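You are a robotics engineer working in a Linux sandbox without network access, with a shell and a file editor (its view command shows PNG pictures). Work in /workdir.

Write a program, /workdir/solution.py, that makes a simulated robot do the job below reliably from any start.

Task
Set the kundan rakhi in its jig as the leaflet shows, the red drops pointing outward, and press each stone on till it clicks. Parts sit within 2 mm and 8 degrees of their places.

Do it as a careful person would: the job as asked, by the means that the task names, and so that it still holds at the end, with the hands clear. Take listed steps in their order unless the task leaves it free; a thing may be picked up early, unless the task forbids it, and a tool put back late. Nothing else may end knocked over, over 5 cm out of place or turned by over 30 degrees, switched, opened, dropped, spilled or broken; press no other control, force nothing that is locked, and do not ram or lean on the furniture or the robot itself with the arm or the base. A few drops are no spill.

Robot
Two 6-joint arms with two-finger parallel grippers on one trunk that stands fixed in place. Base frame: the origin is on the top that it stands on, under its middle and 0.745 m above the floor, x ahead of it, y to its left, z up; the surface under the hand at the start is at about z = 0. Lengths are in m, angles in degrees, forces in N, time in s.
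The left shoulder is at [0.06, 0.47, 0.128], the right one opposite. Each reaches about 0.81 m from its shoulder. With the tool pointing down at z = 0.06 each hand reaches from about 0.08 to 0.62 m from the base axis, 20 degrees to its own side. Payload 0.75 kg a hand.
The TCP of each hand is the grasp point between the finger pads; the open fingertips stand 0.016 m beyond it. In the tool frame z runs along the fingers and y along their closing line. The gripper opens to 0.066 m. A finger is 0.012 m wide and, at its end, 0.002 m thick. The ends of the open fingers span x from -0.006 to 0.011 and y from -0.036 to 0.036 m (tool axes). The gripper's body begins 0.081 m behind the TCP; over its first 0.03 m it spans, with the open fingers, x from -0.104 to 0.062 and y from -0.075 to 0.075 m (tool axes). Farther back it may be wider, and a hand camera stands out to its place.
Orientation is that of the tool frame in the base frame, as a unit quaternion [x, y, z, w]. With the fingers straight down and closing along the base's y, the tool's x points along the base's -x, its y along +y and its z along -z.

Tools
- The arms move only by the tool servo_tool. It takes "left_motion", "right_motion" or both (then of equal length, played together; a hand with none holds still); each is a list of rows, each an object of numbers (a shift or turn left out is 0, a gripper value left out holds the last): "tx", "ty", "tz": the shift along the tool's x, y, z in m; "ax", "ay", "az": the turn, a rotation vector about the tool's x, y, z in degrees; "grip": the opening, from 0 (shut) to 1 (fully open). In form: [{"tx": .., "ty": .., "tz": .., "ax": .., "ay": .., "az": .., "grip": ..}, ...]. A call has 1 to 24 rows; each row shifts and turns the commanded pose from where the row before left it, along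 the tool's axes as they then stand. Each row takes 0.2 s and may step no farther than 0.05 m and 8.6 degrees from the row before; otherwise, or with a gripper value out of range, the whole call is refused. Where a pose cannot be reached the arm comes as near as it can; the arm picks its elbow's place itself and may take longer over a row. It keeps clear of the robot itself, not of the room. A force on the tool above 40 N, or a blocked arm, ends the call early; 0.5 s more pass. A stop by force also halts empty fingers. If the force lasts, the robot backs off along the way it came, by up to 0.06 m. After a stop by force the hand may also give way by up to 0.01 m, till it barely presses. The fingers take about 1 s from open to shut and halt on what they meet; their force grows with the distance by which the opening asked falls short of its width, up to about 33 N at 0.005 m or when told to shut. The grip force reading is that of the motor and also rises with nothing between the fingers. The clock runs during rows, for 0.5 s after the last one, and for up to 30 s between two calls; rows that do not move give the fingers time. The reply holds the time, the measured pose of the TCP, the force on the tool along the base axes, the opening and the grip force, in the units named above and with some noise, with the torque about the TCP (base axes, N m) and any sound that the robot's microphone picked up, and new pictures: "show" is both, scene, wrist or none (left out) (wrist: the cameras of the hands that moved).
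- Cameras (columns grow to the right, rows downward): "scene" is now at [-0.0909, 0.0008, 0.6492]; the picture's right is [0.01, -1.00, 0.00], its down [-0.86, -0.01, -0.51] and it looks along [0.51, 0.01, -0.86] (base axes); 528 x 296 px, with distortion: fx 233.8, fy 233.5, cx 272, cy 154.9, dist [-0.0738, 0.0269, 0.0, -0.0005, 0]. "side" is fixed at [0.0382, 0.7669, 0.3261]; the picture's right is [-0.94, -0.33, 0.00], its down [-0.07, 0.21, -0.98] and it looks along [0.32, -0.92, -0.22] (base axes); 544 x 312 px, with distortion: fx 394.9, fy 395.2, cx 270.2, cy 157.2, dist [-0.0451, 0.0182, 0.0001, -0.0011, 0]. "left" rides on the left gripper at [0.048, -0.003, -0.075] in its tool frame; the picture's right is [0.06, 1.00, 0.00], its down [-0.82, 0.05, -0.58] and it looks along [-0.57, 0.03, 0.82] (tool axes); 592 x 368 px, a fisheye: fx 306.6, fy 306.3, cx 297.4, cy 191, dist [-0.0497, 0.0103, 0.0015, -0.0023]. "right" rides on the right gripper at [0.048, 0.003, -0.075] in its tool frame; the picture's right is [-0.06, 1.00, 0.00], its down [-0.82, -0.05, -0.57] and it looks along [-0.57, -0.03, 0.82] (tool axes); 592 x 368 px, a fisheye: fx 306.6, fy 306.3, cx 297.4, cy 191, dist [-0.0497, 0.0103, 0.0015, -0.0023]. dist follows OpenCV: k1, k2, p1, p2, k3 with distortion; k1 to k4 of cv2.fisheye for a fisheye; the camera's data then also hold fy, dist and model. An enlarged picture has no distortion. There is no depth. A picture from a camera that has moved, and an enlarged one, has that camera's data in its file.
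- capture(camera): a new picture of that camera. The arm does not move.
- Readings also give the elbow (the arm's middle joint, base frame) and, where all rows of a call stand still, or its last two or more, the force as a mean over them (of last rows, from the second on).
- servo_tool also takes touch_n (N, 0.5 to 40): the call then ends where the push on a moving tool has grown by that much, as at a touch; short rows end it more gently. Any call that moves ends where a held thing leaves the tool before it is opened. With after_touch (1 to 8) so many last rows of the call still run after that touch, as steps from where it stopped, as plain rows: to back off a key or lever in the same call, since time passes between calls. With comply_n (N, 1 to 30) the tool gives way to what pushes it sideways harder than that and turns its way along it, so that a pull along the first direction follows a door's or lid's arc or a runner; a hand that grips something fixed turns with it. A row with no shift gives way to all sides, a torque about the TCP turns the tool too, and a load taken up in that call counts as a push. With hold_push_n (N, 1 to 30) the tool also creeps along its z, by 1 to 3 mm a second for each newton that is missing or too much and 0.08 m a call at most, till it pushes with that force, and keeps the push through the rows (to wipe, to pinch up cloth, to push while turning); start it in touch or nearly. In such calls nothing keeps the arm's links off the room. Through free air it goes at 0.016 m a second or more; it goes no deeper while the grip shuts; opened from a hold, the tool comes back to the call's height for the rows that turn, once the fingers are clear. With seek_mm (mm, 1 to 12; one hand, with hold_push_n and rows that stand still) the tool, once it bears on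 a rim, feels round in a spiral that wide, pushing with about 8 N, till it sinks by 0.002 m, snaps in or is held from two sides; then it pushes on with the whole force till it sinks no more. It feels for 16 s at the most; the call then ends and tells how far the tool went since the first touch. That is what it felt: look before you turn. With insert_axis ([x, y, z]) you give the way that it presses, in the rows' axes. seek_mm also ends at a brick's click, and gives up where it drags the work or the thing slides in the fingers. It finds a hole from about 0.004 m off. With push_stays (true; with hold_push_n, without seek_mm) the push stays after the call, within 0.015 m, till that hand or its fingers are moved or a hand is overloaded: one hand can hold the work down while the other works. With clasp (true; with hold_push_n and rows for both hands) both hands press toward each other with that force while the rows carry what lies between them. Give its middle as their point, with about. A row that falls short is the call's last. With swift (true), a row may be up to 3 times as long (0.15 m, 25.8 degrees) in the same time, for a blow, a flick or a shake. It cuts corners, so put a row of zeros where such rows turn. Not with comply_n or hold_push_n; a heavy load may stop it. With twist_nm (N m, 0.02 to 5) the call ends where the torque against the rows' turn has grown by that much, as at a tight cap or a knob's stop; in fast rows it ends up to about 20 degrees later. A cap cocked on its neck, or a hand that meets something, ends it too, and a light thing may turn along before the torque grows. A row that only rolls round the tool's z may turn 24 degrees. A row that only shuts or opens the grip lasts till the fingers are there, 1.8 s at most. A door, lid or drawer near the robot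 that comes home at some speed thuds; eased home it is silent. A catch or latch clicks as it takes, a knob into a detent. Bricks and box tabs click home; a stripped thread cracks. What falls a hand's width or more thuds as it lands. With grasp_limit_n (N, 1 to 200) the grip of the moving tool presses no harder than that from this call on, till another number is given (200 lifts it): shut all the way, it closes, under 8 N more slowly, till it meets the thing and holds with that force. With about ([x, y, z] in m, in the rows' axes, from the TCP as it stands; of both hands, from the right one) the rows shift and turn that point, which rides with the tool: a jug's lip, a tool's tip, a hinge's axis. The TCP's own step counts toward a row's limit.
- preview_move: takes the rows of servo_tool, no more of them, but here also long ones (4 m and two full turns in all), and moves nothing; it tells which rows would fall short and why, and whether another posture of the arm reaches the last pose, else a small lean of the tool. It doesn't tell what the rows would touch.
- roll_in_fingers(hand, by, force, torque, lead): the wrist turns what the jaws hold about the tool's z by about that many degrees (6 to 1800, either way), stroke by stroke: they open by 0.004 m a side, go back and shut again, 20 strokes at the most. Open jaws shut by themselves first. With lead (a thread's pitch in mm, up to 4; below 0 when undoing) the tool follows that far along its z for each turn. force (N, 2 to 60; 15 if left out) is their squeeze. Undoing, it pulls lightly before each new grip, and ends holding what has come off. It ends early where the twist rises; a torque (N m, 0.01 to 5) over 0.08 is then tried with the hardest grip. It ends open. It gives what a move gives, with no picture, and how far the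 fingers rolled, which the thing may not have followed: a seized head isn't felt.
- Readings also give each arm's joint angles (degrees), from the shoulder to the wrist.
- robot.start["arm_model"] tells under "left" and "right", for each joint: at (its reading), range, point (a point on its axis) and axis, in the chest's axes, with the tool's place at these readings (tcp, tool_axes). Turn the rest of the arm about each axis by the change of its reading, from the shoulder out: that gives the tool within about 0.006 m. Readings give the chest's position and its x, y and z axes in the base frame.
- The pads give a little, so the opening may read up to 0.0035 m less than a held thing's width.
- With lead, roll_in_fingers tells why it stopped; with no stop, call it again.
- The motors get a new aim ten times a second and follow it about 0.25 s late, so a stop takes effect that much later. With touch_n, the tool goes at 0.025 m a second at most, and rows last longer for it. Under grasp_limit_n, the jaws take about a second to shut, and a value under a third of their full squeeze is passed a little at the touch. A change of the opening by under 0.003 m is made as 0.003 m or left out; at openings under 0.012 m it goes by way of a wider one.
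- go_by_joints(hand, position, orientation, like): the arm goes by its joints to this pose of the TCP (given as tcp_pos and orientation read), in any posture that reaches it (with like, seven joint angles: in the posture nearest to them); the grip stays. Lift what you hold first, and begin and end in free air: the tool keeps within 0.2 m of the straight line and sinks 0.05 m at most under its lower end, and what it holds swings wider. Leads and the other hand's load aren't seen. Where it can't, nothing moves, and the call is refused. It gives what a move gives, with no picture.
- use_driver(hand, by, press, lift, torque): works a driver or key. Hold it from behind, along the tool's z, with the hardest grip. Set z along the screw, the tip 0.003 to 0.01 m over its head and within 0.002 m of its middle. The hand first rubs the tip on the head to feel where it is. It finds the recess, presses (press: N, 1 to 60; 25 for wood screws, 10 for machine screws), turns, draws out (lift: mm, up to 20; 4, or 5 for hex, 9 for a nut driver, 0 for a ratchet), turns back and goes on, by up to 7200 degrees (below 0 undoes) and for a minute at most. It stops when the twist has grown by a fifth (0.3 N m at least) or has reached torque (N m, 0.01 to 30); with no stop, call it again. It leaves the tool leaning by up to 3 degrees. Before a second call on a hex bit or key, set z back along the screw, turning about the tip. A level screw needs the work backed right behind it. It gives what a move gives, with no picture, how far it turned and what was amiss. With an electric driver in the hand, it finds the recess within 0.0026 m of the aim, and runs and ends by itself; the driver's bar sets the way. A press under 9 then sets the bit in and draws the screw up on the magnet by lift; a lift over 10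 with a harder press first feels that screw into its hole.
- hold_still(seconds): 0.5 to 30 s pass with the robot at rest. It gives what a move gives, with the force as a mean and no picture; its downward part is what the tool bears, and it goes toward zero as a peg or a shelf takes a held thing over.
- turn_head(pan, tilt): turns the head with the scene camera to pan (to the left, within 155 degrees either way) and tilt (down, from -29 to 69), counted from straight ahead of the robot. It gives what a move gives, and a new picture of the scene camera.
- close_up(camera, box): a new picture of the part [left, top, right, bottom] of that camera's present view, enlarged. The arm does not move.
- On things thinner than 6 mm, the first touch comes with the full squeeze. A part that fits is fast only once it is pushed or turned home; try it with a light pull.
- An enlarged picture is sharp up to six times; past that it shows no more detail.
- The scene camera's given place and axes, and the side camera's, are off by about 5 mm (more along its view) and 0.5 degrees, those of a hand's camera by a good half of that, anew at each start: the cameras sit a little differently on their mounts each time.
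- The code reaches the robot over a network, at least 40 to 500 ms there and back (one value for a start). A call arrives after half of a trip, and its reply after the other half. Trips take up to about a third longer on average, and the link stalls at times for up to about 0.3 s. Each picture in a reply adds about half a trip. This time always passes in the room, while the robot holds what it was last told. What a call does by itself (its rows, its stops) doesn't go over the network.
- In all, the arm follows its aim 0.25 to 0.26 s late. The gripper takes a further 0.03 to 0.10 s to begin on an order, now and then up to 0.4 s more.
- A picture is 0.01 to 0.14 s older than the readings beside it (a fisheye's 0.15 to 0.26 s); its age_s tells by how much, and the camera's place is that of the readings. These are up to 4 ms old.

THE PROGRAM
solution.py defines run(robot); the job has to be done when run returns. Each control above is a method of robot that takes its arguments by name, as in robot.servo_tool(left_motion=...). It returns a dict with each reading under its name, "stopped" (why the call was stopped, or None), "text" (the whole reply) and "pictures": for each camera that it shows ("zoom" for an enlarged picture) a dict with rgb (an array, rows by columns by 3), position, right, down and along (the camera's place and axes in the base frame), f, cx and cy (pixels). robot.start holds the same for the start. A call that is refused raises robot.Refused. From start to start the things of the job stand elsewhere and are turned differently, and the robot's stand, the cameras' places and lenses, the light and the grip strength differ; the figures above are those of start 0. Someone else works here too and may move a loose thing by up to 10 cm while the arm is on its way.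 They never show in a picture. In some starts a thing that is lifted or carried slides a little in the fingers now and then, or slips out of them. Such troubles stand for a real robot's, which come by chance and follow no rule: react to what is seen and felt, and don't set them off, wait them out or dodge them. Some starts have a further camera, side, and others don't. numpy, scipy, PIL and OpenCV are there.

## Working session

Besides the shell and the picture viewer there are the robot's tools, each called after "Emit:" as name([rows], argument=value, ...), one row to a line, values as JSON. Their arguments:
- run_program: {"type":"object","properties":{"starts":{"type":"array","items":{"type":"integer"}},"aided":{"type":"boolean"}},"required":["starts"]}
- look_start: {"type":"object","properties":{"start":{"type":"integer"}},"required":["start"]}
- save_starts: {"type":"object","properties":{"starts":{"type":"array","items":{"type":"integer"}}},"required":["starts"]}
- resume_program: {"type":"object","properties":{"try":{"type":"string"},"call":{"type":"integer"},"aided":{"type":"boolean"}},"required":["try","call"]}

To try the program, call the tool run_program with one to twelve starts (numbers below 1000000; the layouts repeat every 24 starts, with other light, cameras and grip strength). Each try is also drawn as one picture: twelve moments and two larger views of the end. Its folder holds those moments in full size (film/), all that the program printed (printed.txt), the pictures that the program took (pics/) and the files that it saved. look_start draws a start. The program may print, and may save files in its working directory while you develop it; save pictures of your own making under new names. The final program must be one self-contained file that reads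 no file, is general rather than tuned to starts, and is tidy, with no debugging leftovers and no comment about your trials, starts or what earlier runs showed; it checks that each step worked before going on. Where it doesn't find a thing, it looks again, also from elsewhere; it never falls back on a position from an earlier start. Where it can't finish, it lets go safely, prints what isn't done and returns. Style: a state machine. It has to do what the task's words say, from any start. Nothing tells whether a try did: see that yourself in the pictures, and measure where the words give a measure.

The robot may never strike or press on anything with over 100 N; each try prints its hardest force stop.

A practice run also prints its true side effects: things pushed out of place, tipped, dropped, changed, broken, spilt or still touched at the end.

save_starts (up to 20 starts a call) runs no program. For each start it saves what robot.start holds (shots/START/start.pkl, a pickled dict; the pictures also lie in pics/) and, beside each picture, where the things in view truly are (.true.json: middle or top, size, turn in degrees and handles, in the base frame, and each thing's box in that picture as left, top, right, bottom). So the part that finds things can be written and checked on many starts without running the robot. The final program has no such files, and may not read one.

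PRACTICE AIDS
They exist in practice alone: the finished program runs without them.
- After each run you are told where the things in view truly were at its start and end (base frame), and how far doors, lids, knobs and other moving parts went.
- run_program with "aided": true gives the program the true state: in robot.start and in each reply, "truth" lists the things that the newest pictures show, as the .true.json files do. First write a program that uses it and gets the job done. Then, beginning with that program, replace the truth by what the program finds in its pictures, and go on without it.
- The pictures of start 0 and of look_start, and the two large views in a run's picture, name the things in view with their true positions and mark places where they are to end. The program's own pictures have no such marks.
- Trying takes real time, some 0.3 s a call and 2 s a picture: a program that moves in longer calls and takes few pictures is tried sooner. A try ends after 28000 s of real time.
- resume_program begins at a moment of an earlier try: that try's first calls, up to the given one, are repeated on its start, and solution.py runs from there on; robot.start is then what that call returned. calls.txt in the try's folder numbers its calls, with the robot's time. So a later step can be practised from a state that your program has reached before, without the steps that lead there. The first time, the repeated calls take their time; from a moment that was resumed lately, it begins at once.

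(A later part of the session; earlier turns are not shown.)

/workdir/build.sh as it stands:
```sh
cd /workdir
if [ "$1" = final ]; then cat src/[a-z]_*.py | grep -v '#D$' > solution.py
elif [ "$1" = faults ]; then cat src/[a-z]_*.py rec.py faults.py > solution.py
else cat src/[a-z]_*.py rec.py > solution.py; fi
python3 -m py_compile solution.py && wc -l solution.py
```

Emit:
run_program(starts=[0,5,9,4])

```text
start 0: the program ran to its end; ended at 482 s after 240 calls; force stops 2, the hardest at 40 N; side effects: rk cord a was pushed out of place; rk cord b was pushed out of place; picture: runs/029_start0/film.png
truly, at the start (base frame, m): crystal border middle [0.385, 0.195, 0.023], turned -90.0 degrees; ball chain border middle [0.303, 0.27, 0.023], turned -90.0 degrees; ruby border middle [0.385, 0.27, 0.023], turned -90.0 degrees; centre tile middle [0.315, 0.197, 0.022], turned -90.0 degrees; drop stone middle [0.408, -0.045, 0.024], turned 0.0 degrees; drop stone middle [0.408, -0.125, 0.024], turned 0.0 degrees; drop stone middle [0.364, -0.085, 0.024], turned 0.0 degrees; drop stone middle [0.32, -0.165, 0.024], turned 0.0 degrees; round stone middle [0.405, -0.085, 0.024], turned -90.0 degrees; round stone middle [0.361, -0.165, 0.024], turned -90.0 degrees; round stone middle [0.317, -0.045, 0.024], turned -90.0 degrees; round stone middle [0.317, -0.125, 0.024], turned -90.0 degrees; round stone middle [0.361, -0.125, 0.024], turned -90.0 degrees; rakhi backing middle [0.298, 0.065, 0.034], turned -90.0 degrees; rakhi tie middle [0.255, 0.169, 0.014]; rakhi board middle [0.323, 0.065, 0.014], turned -90.0 degrees
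truly, at the end (base frame, m): crystal border middle [0.32, -0.116, 0.03], turned -115.0 degrees; ball chain border middle [0.259, -0.041, 0.015], turned -106.0 degrees; ruby border middle [0.344, 0.064, 0.019], turned 137.0 degrees; centre tile middle [0.295, 0.042, 0.012], turned 43.0 degrees; drop stone middle [0.461, -0.181, 0.024], turned 21.0 degrees; drop stone middle [0.516, -0.258, 0.014], turned 76.0 degrees; drop stone middle [0.458, -0.238, 0.014], turned 123.0 degrees; drop stone middle [0.443, -0.311, 0.014], turned 75.0 degrees; round stone middle [0.504, -0.234, 0.014], turned -58.0 degrees; round stone middle [0.46, -0.309, 0.024], turned -72.0 degrees; round stone middle [0.289, -0.342, 0.005], turned 17.0 degrees; round stone middle [0.42, -0.283, 0.014], turned -86.0 degrees; round stone middle [0.457, -0.3, 0.014], turned -112.0 degrees; orange t-shirt middle [0.321, 0.505, 0.032], its own corners (two of the hem, then the upper outer ends) [[0.242, 0.5, 0.001], [0.314, 0.508, 0.001], [0.37, 0.406, 0.001], [0.266, 0.581, 0.001]], the middle of its top edge [0.405, 0.482, 0.005], 20% lying open; rakhi tie middle [0.323, -0.229, 0.014]; rakhi backing middle [0.32, -0.116, 0.034], turned -70.0 degrees
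FAULT 2 way 0.73
Step 2: the ball chain border is not seen in the fingers
Step 2: the ball chain border is not where it was thought to be
Step 2: the ball chain border is not between the fingers
Step 2: the ball chain border is not between the fingers
Step 2: the ball chain border is not between the fingers
Step 2: the ball chain border is not between the fingers
Step 2: the ball chain border is not between the fingers
Step 2: stopped in row 14 (left hand): the held thing left the tool; the commanded pose is now the measured one
Step 2: the ball chain border is not where it was thought to be
Step 2: the ball chain border is not between the fingers
Step 2: stopped in row 7 (right hand): the force on the tool passed its limit at 40 N (the readings are from after the stop); the commanded pose is now the measured one
Step 2: stopped in row 7 (right hand): the force on the tool passed its limit at 40 N (the readings are from after the stop); the commanded pose is now the measured one
Step 2: stopped in row 6 (right hand): the held thing left the tool; the commanded pose is now the measured one
Not done: ball chain border, ruby border, centre tile, white stone, red drop stone, red drop stone, red drop stone, red drop stone, green stone, green stone, green stone, green stone

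start 5: the program ran to its end; ended at 650 s after 444 calls; force stops 0; side effects: none; picture: runs/029_start5/film.png
truly, at the start (base frame, m): crystal border middle [0.385, 0.095, 0.023], turned -90.0 degrees; ball chain border middle [0.303, 0.17, 0.023], turned -90.0 degrees; ruby border middle [0.385, 0.17, 0.023], turned -90.0 degrees; centre tile middle [0.315, 0.097, 0.022], turned -90.0 degrees; drop stone middle [0.408, -0.145, 0.024], turned 0.0 degrees; drop stone middle [0.408, -0.225, 0.024], turned 0.0 degrees; drop stone middle [0.364, -0.185, 0.024], turned 0.0 degrees; drop stone middle [0.32, -0.265, 0.024], turned 0.0 degrees; round stone middle [0.405, -0.185, 0.024], turned -90.0 degrees; round stone middle [0.361, -0.265, 0.024], turned -90.0 degrees; round stone middle [0.317, -0.145, 0.024], turned -90.0 degrees; round stone middle [0.317, -0.225, 0.024], turned -90.0 degrees; round stone middle [0.361, -0.225, 0.024], turned -90.0 degrees; rakhi tie middle [0.255, 0.069, 0.014]; rakhi backing middle [0.298, -0.035, 0.034], turned -90.0 degrees; rakhi board middle [0.323, -0.035, 0.014], turned -90.0 degrees
truly, at the end (base frame, m): crystal border middle [0.298, -0.034, 0.03], turned 45.0 degrees; ball chain border middle [0.298, -0.035, 0.033], turned -44.0 degrees; ruby border middle [0.298, -0.034, 0.036], turned -134.0 degrees; centre tile middle [0.298, -0.034, 0.038], turned -44.0 degrees; drop stone middle [0.408, -0.145, 0.024], turned 0.0 degrees; drop stone middle [0.408, -0.225, 0.024], turned 0.0 degrees; drop stone middle [0.364, -0.185, 0.024], turned 0.0 degrees; drop stone middle [0.32, -0.265, 0.024], turned 0.0 degrees; round stone middle [0.405, -0.185, 0.024], turned -90.0 degrees; round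 stone middle [0.361, -0.265, 0.024], turned -90.0 degrees; round stone middle [0.317, -0.145, 0.024], turned -90.0 degrees; round stone middle [0.317, -0.225, 0.024], turned -90.0 degrees; round stone middle [0.33, -0.082, 0.015], turned 107.0 degrees; orange t-shirt middle [0.321, 0.404, 0.032], its own corners (two of the hem, then the upper outer ends) [[0.242, 0.4, 0.001], [0.314, 0.408, 0.001], [0.37, 0.306, 0.001], [0.266, 0.481, 0.001]], the middle of its top edge [0.405, 0.382, 0.005], 20% lying open; rakhi tie middle [0.258, -0.137, 0.014]
FAULT 1 seat 0.49
Step 1: the crystal border is not seen in the fingers
FAULT 3 seat 0.64
Step 3: the ruby border is not seen in the fingers
Step 3: the fingers did not close on the ruby border
Step 3: stopped in row 3 (left hand): the held thing left the tool; the commanded pose is now the measured one
Step 3: the fingers did not close on the ruby border
FAULT 4 moved 0.34
FAULT 5 way 0.72
Step 5: the white stone is not seen in the fingers
Step 5: the white stone is not where it was thought to be
Step 5: the white stone is not where it was thought to be
Step 5: the white stone is not where it was thought to be
Step 5: the white stone is not where it was thought to be
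Step 5: the white stone is not where it was thought to be
Step 5: the white stone is not where it was thought to be
Step 5: the white stone is not where it was thought to be
Step 5: the white stone is not where it was thought to be
Step 5: the white stone is not where it was thought to be
Step 5: the white stone is not where it was thought to be
Step 5: the white stone is not where it was thought to be
Not done: white stone, red drop stone, red drop stone, red drop stone, red drop stone, green stone, green stone, green stone, green stone

start 9: the program ran to its end; ended at 244 s after 133 calls; force stops 0; side effects: none; picture: runs/029_start9/film.png
truly, at the start (base frame, m): crystal border middle [0.385, 0.145, 0.023], turned -90.0 degrees; ball chain border middle [0.303, 0.22, 0.023], turned -90.0 degrees; ruby border middle [0.385, 0.22, 0.023], turned -90.0 degrees; centre tile middle [0.315, 0.147, 0.022], turned -90.0 degrees; drop stone middle [0.408, -0.095, 0.024], turned 0.0 degrees; drop stone middle [0.408, -0.175, 0.024], turned 0.0 degrees; drop stone middle [0.364, -0.135, 0.024], turned 0.0 degrees; drop stone middle [0.32, -0.215, 0.024], turned 0.0 degrees; round stone middle [0.405, -0.135, 0.024], turned -90.0 degrees; round stone middle [0.361, -0.215, 0.024], turned -90.0 degrees; round stone middle [0.317, -0.095, 0.024], turned -90.0 degrees; round stone middle [0.317, -0.175, 0.024], turned -90.0 degrees; round stone middle [0.361, -0.175, 0.024], turned -90.0 degrees; rakhi backing middle [0.298, 0.015, 0.034], turned -90.0 degrees; rakhi tie middle [0.255, 0.119, 0.014]; rakhi board middle [0.323, 0.015, 0.014], turned -90.0 degrees
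truly, at the end (base frame, m): crystal border middle [0.306, 0.019, 0.034], turned -89.0 degrees; ball chain border middle [0.303, 0.22, 0.023], turned -90.0 degrees; ruby border middle [0.385, 0.22, 0.023], turned -90.0 degrees; centre tile middle [0.315, 0.147, 0.022], turned -90.0 degrees; drop stone middle [0.408, -0.095, 0.024], turned 0.0 degrees; drop stone middle [0.408, -0.175, 0.024], turned 0.0 degrees; drop stone middle [0.364, -0.135, 0.024], turned 0.0 degrees; drop stone middle [0.32, -0.215, 0.024], turned 0.0 degrees; round stone middle [0.405, -0.135, 0.024], turned -90.0 degrees; round stone middle [0.361, -0.215, 0.024], turned -90.0 degrees; round stone middle [0.317, -0.095, 0.024], turned -90.0 degrees; round stone middle [0.317, -0.175, 0.024], turned -90.0 degrees; round stone middle [0.361, -0.175, 0.024], turned -90.0 degrees; orange t-shirt middle [0.321, 0.454, 0.032], its own corners (two of the hem, then the upper outer ends) [[0.242, 0.45, 0.001], [0.314, 0.458, 0.001], [0.37, 0.356, 0.001], [0.266, 0.531, 0.001]], the middle of its top edge [0.405, 0.432, 0.005], 20% lying open; rakhi tie middle [0.255, 0.119, 0.014]
FAULT 1 way 0.99
Step 1: the crystal border is not seen in the fingers
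Step 1: the crystal border is not between the fingers
Step 1: the crystal border is not between the fingers
Step 1: the crystal border is not between the fingers
Step 1: the crystal border is not between the fingers
Step 1: the crystal border is not between the fingers
Step 1: the crystal border is not between the fingers
Step 1: the crystal border is not between the fingers
Step 1: the crystal border is not between the fingers
Step 1: the crystal border is not between the fingers
Step 1: the crystal border is not between the fingers
Step 1: the crystal border is not between the fingers
Not done: crystal border, ball chain border, ruby border, centre tile, white stone, red drop stone, red drop stone, red drop stone, red drop stone, green stone, green stone, green stone, green stone

start 4: the program ran to its end; ended at 438 s after 292 calls; force stops 0; side effects: none; picture: runs/029_start4/film.png
truly, at the start (base frame, m): crystal border middle [0.335, -0.005, 0.023], turned -90.0 degrees; ball chain border middle [0.253, 0.07, 0.023], turned -90.0 degrees; ruby border middle [0.335, 0.07, 0.023], turned -90.0 degrees; centre tile middle [0.265, -0.003, 0.022], turned -90.0 degrees; drop stone middle [0.358, -0.245, 0.024], turned 0.0 degrees; drop stone middle [0.358, -0.325, 0.024], turned 0.0 degrees; drop stone middle [0.314, -0.285, 0.024], turned 0.0 degrees; drop stone middle [0.27, -0.365, 0.024], turned 0.0 degrees; round stone middle [0.355, -0.285, 0.024], turned -90.0 degrees; round stone middle [0.311, -0.365, 0.024], turned -90.0 degrees; round stone middle [0.267, -0.245, 0.024], turned -90.0 degrees; round stone middle [0.267, -0.325, 0.024], turned -90.0 degrees; round stone middle [0.311, -0.325, 0.024], turned -90.0 degrees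; rakhi tie middle [0.208, -0.237, 0.014]; rakhi backing middle [0.248, -0.135, 0.034], turned -90.0 degrees; orange t-shirt middle [0.271, 0.304, 0.032], its own corners (two of the hem, then the upper outer ends) [[0.192, 0.3, 0.001], [0.264, 0.308, 0.001], [0.32, 0.206, 0.001], [0.216, 0.381, 0.001]], the middle of its top edge [0.355, 0.282, 0.005], 20% lying open
truly, at the end (base frame, m): crystal border middle [0.249, -0.135, 0.03], turned -135.0 degrees; ball chain border middle [0.249, -0.135, 0.033], turned -45.0 degrees; ruby border middle [0.249, -0.135, 0.036], turned -135.0 degrees; centre tile middle [0.249, -0.135, 0.038], turned -135.0 degrees; drop stone middle [0.358, -0.245, 0.024], turned 0.0 degrees; drop stone middle [0.358, -0.325, 0.024], turned 0.0 degrees; drop stone middle [0.314, -0.285, 0.024], turned 0.0 degrees; drop stone middle [0.27, -0.365, 0.024], turned 0.0 degrees; round stone middle [0.355, -0.285, 0.024], turned -90.0 degrees; round stone middle [0.311, -0.365, 0.024], turned -90.0 degrees; round stone middle [0.267, -0.245, 0.024], turned -90.0 degrees; round stone middle [0.267, -0.325, 0.024], turned -90.0 degrees; round stone middle [0.252, -0.138, 0.046], turned -97.0 degrees; orange t-shirt middle [0.271, 0.304, 0.032], its own corners (two of the hem, then the upper outer ends) [[0.192, 0.3, 0.001], [0.264, 0.308, 0.001], [0.32, 0.206, 0.001], [0.216, 0.381, 0.001]], the middle of its top edge [0.355, 0.282, 0.005], 20% lying open; rakhi tie middle [0.208, -0.237, 0.014]; rakhi backing middle [0.249, -0.135, 0.034], turned -90.0 degrees
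FAULT 1 moved 0.08
FAULT 2 seat 0.3
Step 2: the ball chain border is not seen in the fingers
Step 2: the ball chain border is not between the fingers
Step 2: the ball chain border is not between the fingers
FAULT 5 seat 0.04
Step 5: the white stone is not seen in the fingers
Step 5: the white stone is not where it was thought to be
Step 5: the white stone is not between the fingers
Step 5: the white stone is not where it was thought to be
Step 5: the white stone is not where it was thought to be
Step 5: the arm fell short
Step 5: the arm fell short
Step 5: the arm fell short
Step 5: the arm fell short
Step 5: the arm fell short
Step 5: the arm fell short
Step 5: the arm fell short
Not done: white stone, red drop stone, red drop stone, red drop stone, red drop stone, green stone, green stone, green stone, green stone
```

```bash
cd /workdir && sh build.sh && awk '/FAULT/{f=1} f' runs/029_start0/notes.txt | cut -c1-170 | head -150
```

```text
1444 solution.py
[78 140s] FAULT way 0.73
[85 153s]    bring/bring/held [-1.44 -0.59 -1.46 -1.88 -0.23  0.8 ] 0.12 29
[86 153s]    bring/bring/held [-4.93 -0.23 -4.43  8.98 -1.93 -0.17] 0.25 45
[86 153s] SETBACK the ball chain border is not seen in the fingers
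[86 153s] recover 1 ball chain border
[89 159s] locate 1 ball chain border
[91 161s]    locate [ 12.24 -17.93   0.28  -0.03  -0.04   0.17] 0.1 24
[91 161s]    locate [ 14.34 -18.26   0.12  -0.01   0.02  -0.18] 0.06 14
[93 164s]    locate [-44.31  41.46  -0.12  -0.03   0.02  28.73] 0.17 36
[93 164s]    locate [-38.32  38.55  -3.7   -0.09   0.44  45.63] 0.16 35
[93 164s]    locate [-39.74  39.22  -0.41   0.01   0.07  46.12] 0.21 47
[93 164s]    locate [-39.3   36.96  -1.19  -0.03   0.04  50.77] 0.16 39
[93 164s]    locate [-38.72  35.22  -0.62  -0.11   0.43  54.67] 0.2 47
[93 164s]    locate [-39.05  35.8   -0.78  -0.05  -0.07  49.71] 0.15 29
[93 164s]    locate [-44.34  42.26   0.02  -0.03   0.    43.9 ] 0.31 65
[93 164s] SETBACK the ball chain border is not where it was thought to be
[93 164s] recover 1 ball chain border
[93 164s] survey 1 ball chain border
[100 173s]   jig [296.33  66.1   19.  ] 28
[100 173s] choose 1 ball chain border
[100 173s]   plan left 0.0 7.1 [302.98 258.4   21.75] tilt 0
[100 173s] locate 1 ball chain border
[102 180s]    locate [ 4.7   8.55  0.02  0.03 -0.01 -0.07] 0.27 75
[102 180s]    locate [ 3.74  7.84 -0.06 -0.04 -0.03 -0.1 ] 0.38 102
[102 180s] take 1 ball chain border
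[104 183s]    take/correct_part [ 1.38 -0.56  0.63 -0.01  0.01 -0.04] 0.31 146
[104 183s] SETBACK the ball chain border is not between the fingers
[104 183s] recover 1 ball chain border
[104 183s] locate 1 ball chain border
[106 186s]    locate [ 0.94  1.26 -0.08 -0.02  0.02 -0.08] 0.26 83
[106 186s]    locate [ 0.88 -0.19 -0.54 -0.02 -0.07 -0.18] 0.33 97
[108 188s]    locate [ 0.1  -0.8   0.39 -0.05 -0.12  0.48] 0.51 103
[108 188s]    locate [-0.59  0.89 -1.74 -0.3   0.25 -0.19] 0.22 46
[108 188s]    locate [ 1.02  0.29  0.13 -0.03 -0.   -0.02] 0.26 53
[108 188s]    locate [-2.2  -3.02  1.63 -0.1  -0.24  0.11] 0.31 65
[108 188s]    locate [ 60.89 -12.64   0.15   0.01  -0.     1.38] 0.03 6
[108 188s]    locate [ 58.2  -11.3    0.12   0.01   0.   -13.98] 0.02 4
[108 188s]    locate [ 1.8  -1.79 -0.29 -0.04  0.05  0.  ] 0.28 58
[108 188s] take 1 ball chain border
[110 195s]    take/correct_part [-0.67 -2.28  0.18 -0.2  -0.11 -0.54] 0.37 177
[110 195s] SETBACK the ball chain border is not between the fingers
[110 195s] recover 1 ball chain border
[110 195s] locate 1 ball chain border
[112 198s]    locate [-2.04 -1.91 -0.04 -0.03 -0.03 -0.45] 0.29 87
[112 198s]    locate [-0.69 -0.59  0.06 -0.05 -0.04 -0.48] 0.45 128
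[112 198s] take 1 ball chain border
[115 208s]    take/correct_part [-0.49  1.32  0.74 -0.03  0.11  0.03] 0.37 175
[115 208s] SETBACK the ball chain border is not between the fingers
[115 208s] recover 1 ball chain border
[115 208s] locate 1 ball chain border
[117 211s]    locate [-1.86  1.67 -0.35 -0.    0.03 -0.12] 0.23 74
[117 211s]    locate [-0.68  1.51  0.62  0.03  0.02  0.14] 0.44 124
[117 211s] take 1 ball chain border
[120 222s]    take/correct_part [-1.82 -0.83 -0.07 -0.1  -0.18 -0.22] 0.35 166
[120 222s] SETBACK the ball chain border is not between the fingers
[120 222s] recover 1 ball chain border
[120 222s] locate 1 ball chain border
[122 226s]    locate [ 0.41  0.65  0.1   0.05  0.03 -0.23] 0.22 70
[122 226s]    locate [-1.18 -0.86 -0.07  0.04  0.06 -0.29] 0.37 108
[124 228s]    locate [-0.5  -0.91  0.5   0.03  0.07  0.46] 0.49 96
[124 228s]    locate [ 1.59  1.15  1.61  0.27  0.16 -0.4 ] 0.23 47
[124 228s]    locate [ 0.29  0.26  0.06  0.04  0.   -0.23] 0.26 50
[124 228s]    locate [ 1.62  1.36  0.7   0.25  0.1  -0.34] 0.22 46
[124 228s]    locate [ 0.45 -2.83 -3.46  0.19 -0.47 -0.16] 0.28 57
[124 228s]    locate [-67.29  35.19   0.37   0.     0.06  -0.32] 0.14 27
[124 228s]    locate [-1.78 -1.83  0.14  0.04  0.02 -0.14] 0.25 50
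[124 228s] take 1 ball chain border
[127 239s]    take/correct_part [ 1.45  0.65 -0.13  0.04  0.09 -0.65] 0.37 175
[127 239s] SETBACK the ball chain border is not between the fingers
[127 239s] recover 1 ball chain border
[127 239s] locate 1 ball chain border
[129 242s]    locate [ 0.51 -0.79 -0.01 -0.04  0.   -0.45] 0.24 76
[129 242s]    locate [ 1.73  0.51  0.54 -0.1  -0.28 -0.67] 0.54 157
[129 242s] take 1 ball chain border
[132 250s]    take/correct_part [-0.75 -1.13 -0.28 -0.17 -0.04  0.01] 0.42 198
[135 255s]   settled 1 [-0.47 -1.33 -0.05] [-0.35 -0.5   0.42] 368
[136 255s]    take/correct_part [ 0.33 -0.33  0.43 -0.07 -0.15 -0.02] 0.39 186
[137 257s]    width -2.2 sunk 0.3
[137 257s] bring 1 ball chain border
[139 263s] SETBACK stopped in row 14 (left hand): the held thing left the tool; the commanded pose is now the measured one
[139 263s] recover 1 ball chain border
[142 268s] locate 1 ball chain border
[144 270s]    locate [ 1.12 19.64 -0.07 -0.    0.   -7.33] 0.12 39
[144 270s]    locate [ 2.25 19.62  0.01 -0.01  0.   -7.26] 0.16 41
[146 273s]    locate [18.93 16.41 -0.02  0.   -0.01 -7.32] 0.16 29
[146 273s]    locate [11.24 41.   -2.02  0.18  0.04 60.47] 0.2 42
[146 273s]    locate [-50.11 -57.05  -0.16  -0.01  -0.    72.46] 0.15 28
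[146 273s]    locate [10.88 40.74 -1.55  0.16 -0.09 60.08] 0.25 49
[146 273s]    locate [14.21 38.43 -1.2  -0.09 -0.17 61.06] 0.2 42
[146 273s]    locate [18.94 16.28 -0.33  0.04 -0.14 -7.06] 0.14 29
[146 273s]    locate [18.94 16.47 -0.02  0.   -0.02 -7.22] 0.18 32
[146 273s] SETBACK the ball chain border is not where it was thought to be
[146 273s] recover 1 ball chain border
[146 273s] survey 1 ball chain border
[153 281s]   jig [325.63 -93.09  19.  ] 27
[153 281s] choose 1 ball chain border
[153 281s]   plan left 3.9 1.7 [280.15  92.5   20.  ] tilt 20
[153 281s] calibrate 1 ball chain border
[155 290s]    calibrate [ 2.76 -6.11  2.19  0.11  0.15 14.13] 0.82 174
[158 301s]    calibrate [-1.68  0.48 -0.83  1.33  0.22  0.27] 0.83 240
[160 305s]    calibrate [-0.3  -0.11  0.22  0.37 -0.42  0.05] 0.87 247
[162 308s]    calibrate [ 0.04 -0.   -0.03  0.01  0.05  0.07] 0.86 248
[164 315s]    calibrate [-0.19 -0.56 -0.01 -0.33 -0.2   0.05] 0.88 233
[166 320s]    calibrate [ 0.13  0.2  -0.28  0.02  0.01 -0.14] 0.81 241
[168 324s]    calibrate [-0.24  0.1  -0.06 -0.24  0.    0.03] 0.89 246
[171 331s]    calibrate [-0.34 -0.09  0.23  0.12 -0.5   0.11] 0.89 247
[173 335s]    calibrate [ 0.13  0.07 -0.14  0.35 -0.12  0.01] 0.86 242
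[175 339s]    calibrate [-0.24 -0.41  0.36 -0.36 -0.33  0.06] 0.85 250
[178 347s]    fingers [-0.61  0.15  1.23  0.47 -0.06  0.25] 0.73 135
[180 349s]    fingers [-0.4  -0.12  0.48  0.13  0.07 -0.02] 0.82 211
[180 349s]   offsets [ 2.49  0.54 -1.41 -3.72 -1.3   1.01] mount [-1.89 -0.72 -3.13 -0.12  0.2   0.06] B [329.18 -98.28  31.89   0.    -0.    14.15]
[180 349s] choose 1 ball chain border
[180 349s]   plan right 4.3 1.7 [280.15  92.5   20.  ] tilt 16
[182 357s] calibrate 1 ball chain border
[184 362s]    calibrate [ 3.09  2.61 -4.64 -0.05 -2.04 16.29] 0.8 167
[187 370s]    calibrate [ 6.24 -1.27  0.03 -1.27 -0.98 -0.41] 0.73 225
[189 374s]    calibrate [ 0.5  -4.1   3.06  0.43 -1.16 -0.13] 0.85 257
[191 379s]    calibrate [ 0.47 -2.14 -0.96  0.04  0.4  -0.18] 0.79 223
[194 388s]    calibrate [-0.03  0.09 -0.12 -0.12 -0.52 -0.11] 0.92 252
[196 392s]    calibrate [ 0.18  0.55  0.48 -0.3  -0.54 -0.13] 0.82 239
[198 397s]    calibrate [ 0.29  0.12  0.47 -0.34 -0.45 -0.04] 0.84 264
[200 402s]    calibrate [ 0.11 -0.43  0.07 -0.17 -0.03  0.16] 0.79 227
[202 407s]    calibrate [-0.16  0.74 -0.2  -0.28 -0.3  -0.03] 0.9 229
[204 411s]    calibrate [ 0.03  0.14  0.01  0.02 -0.1  -0.06] 0.85 251
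[208 421s]    fingers [ 0.15  0.08 -0.83  0.08 -0.1  -0.38] 0.73 109
[210 424s]    fingers [ 0.09 -0.03 -0.35 -0.11  0.13 -0.24] 0.71 151
[210 424s]   offsets [-0.51 -0.15 -0.01  1.58  1.69 -0.2 ] mount [-1.02  3.65 -0.99 -0.26 -0.48  0.02] B [324.13 -93.5   26.47  -0.    -0.    15.15]
[210 424s] choose 1 ball chain border
[210 424s]   plan right 2.8 1.7 [278.65  92.09  19.47] tilt 16
[210 424s] locate 1 ball chain border
[212 428s]    locate [-0.79 13.17  0.02  0.01  0.02 -0.39] 0.08 20
[212 428s]    locate [-2.74 12.06 -0.06  0.02 -0.02  0.57] 0.34 86
[214 431s]    locate [-2.77 11.73 -1.12  0.02  0.    0.84] 0.48 88
[214 431s]    locate [-4.54 15.03 -0.1  -0.04 -0.01  0.53] 0.2 41
[214 431s]    locate [ -1.2  -15.42  -0.25  -0.02  -0.     0.25] 0.12 22
[214 431s]    locate [-4.83 15.   -0.19 -0.07 -0.02  0.57] 0.22 43
[214 431s]    locate [-5.12 14.92 -0.13 -0.06 -0.01  0.51] 0.22 44
[214 431s]    locate [-5.41 14.81 -0.03 -0.02 -0.08  0.5 ] 0.2 42
[214 431s]    locate [-3.81 10.95  0.1  -0.01 -0.01  1.  ] 0.33 61
[214 431s] take 1 ball chain border
[216 435s]    take/correct_part [-0.17 -0.72  1.35 -0.04 -0.22 -0.21] 0.37 166
[216 435s] SETBACK the ball chain border is not between the fingers
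[216 435s] recover 1 ball chain border
[216 435s] locate 1 ball chain border
[218 438s]    locate [-1.69  1.64 -0.13 -0.05  0.07 -0.32] 0.29 102
[218 438s]    locate [-0.09  0.06 -0.07 -0.04  0.02 -0.2 ] 0.4 120
[218 438s] take 1 ball chain border
[221 448s]    take/correct_part [-0.03 -1.4  -0.8  -0.18 -0.02 -0.05] 0.46 224
[228 458s]   settled 1.3 [-2.6   1.16 -2.59] [-0.74  0.19 -0.01] 570
[229 458s]    take/correct_part [-0.22 -0.14  0.29 -0.19  0.01  0.01] 0.44 212
```

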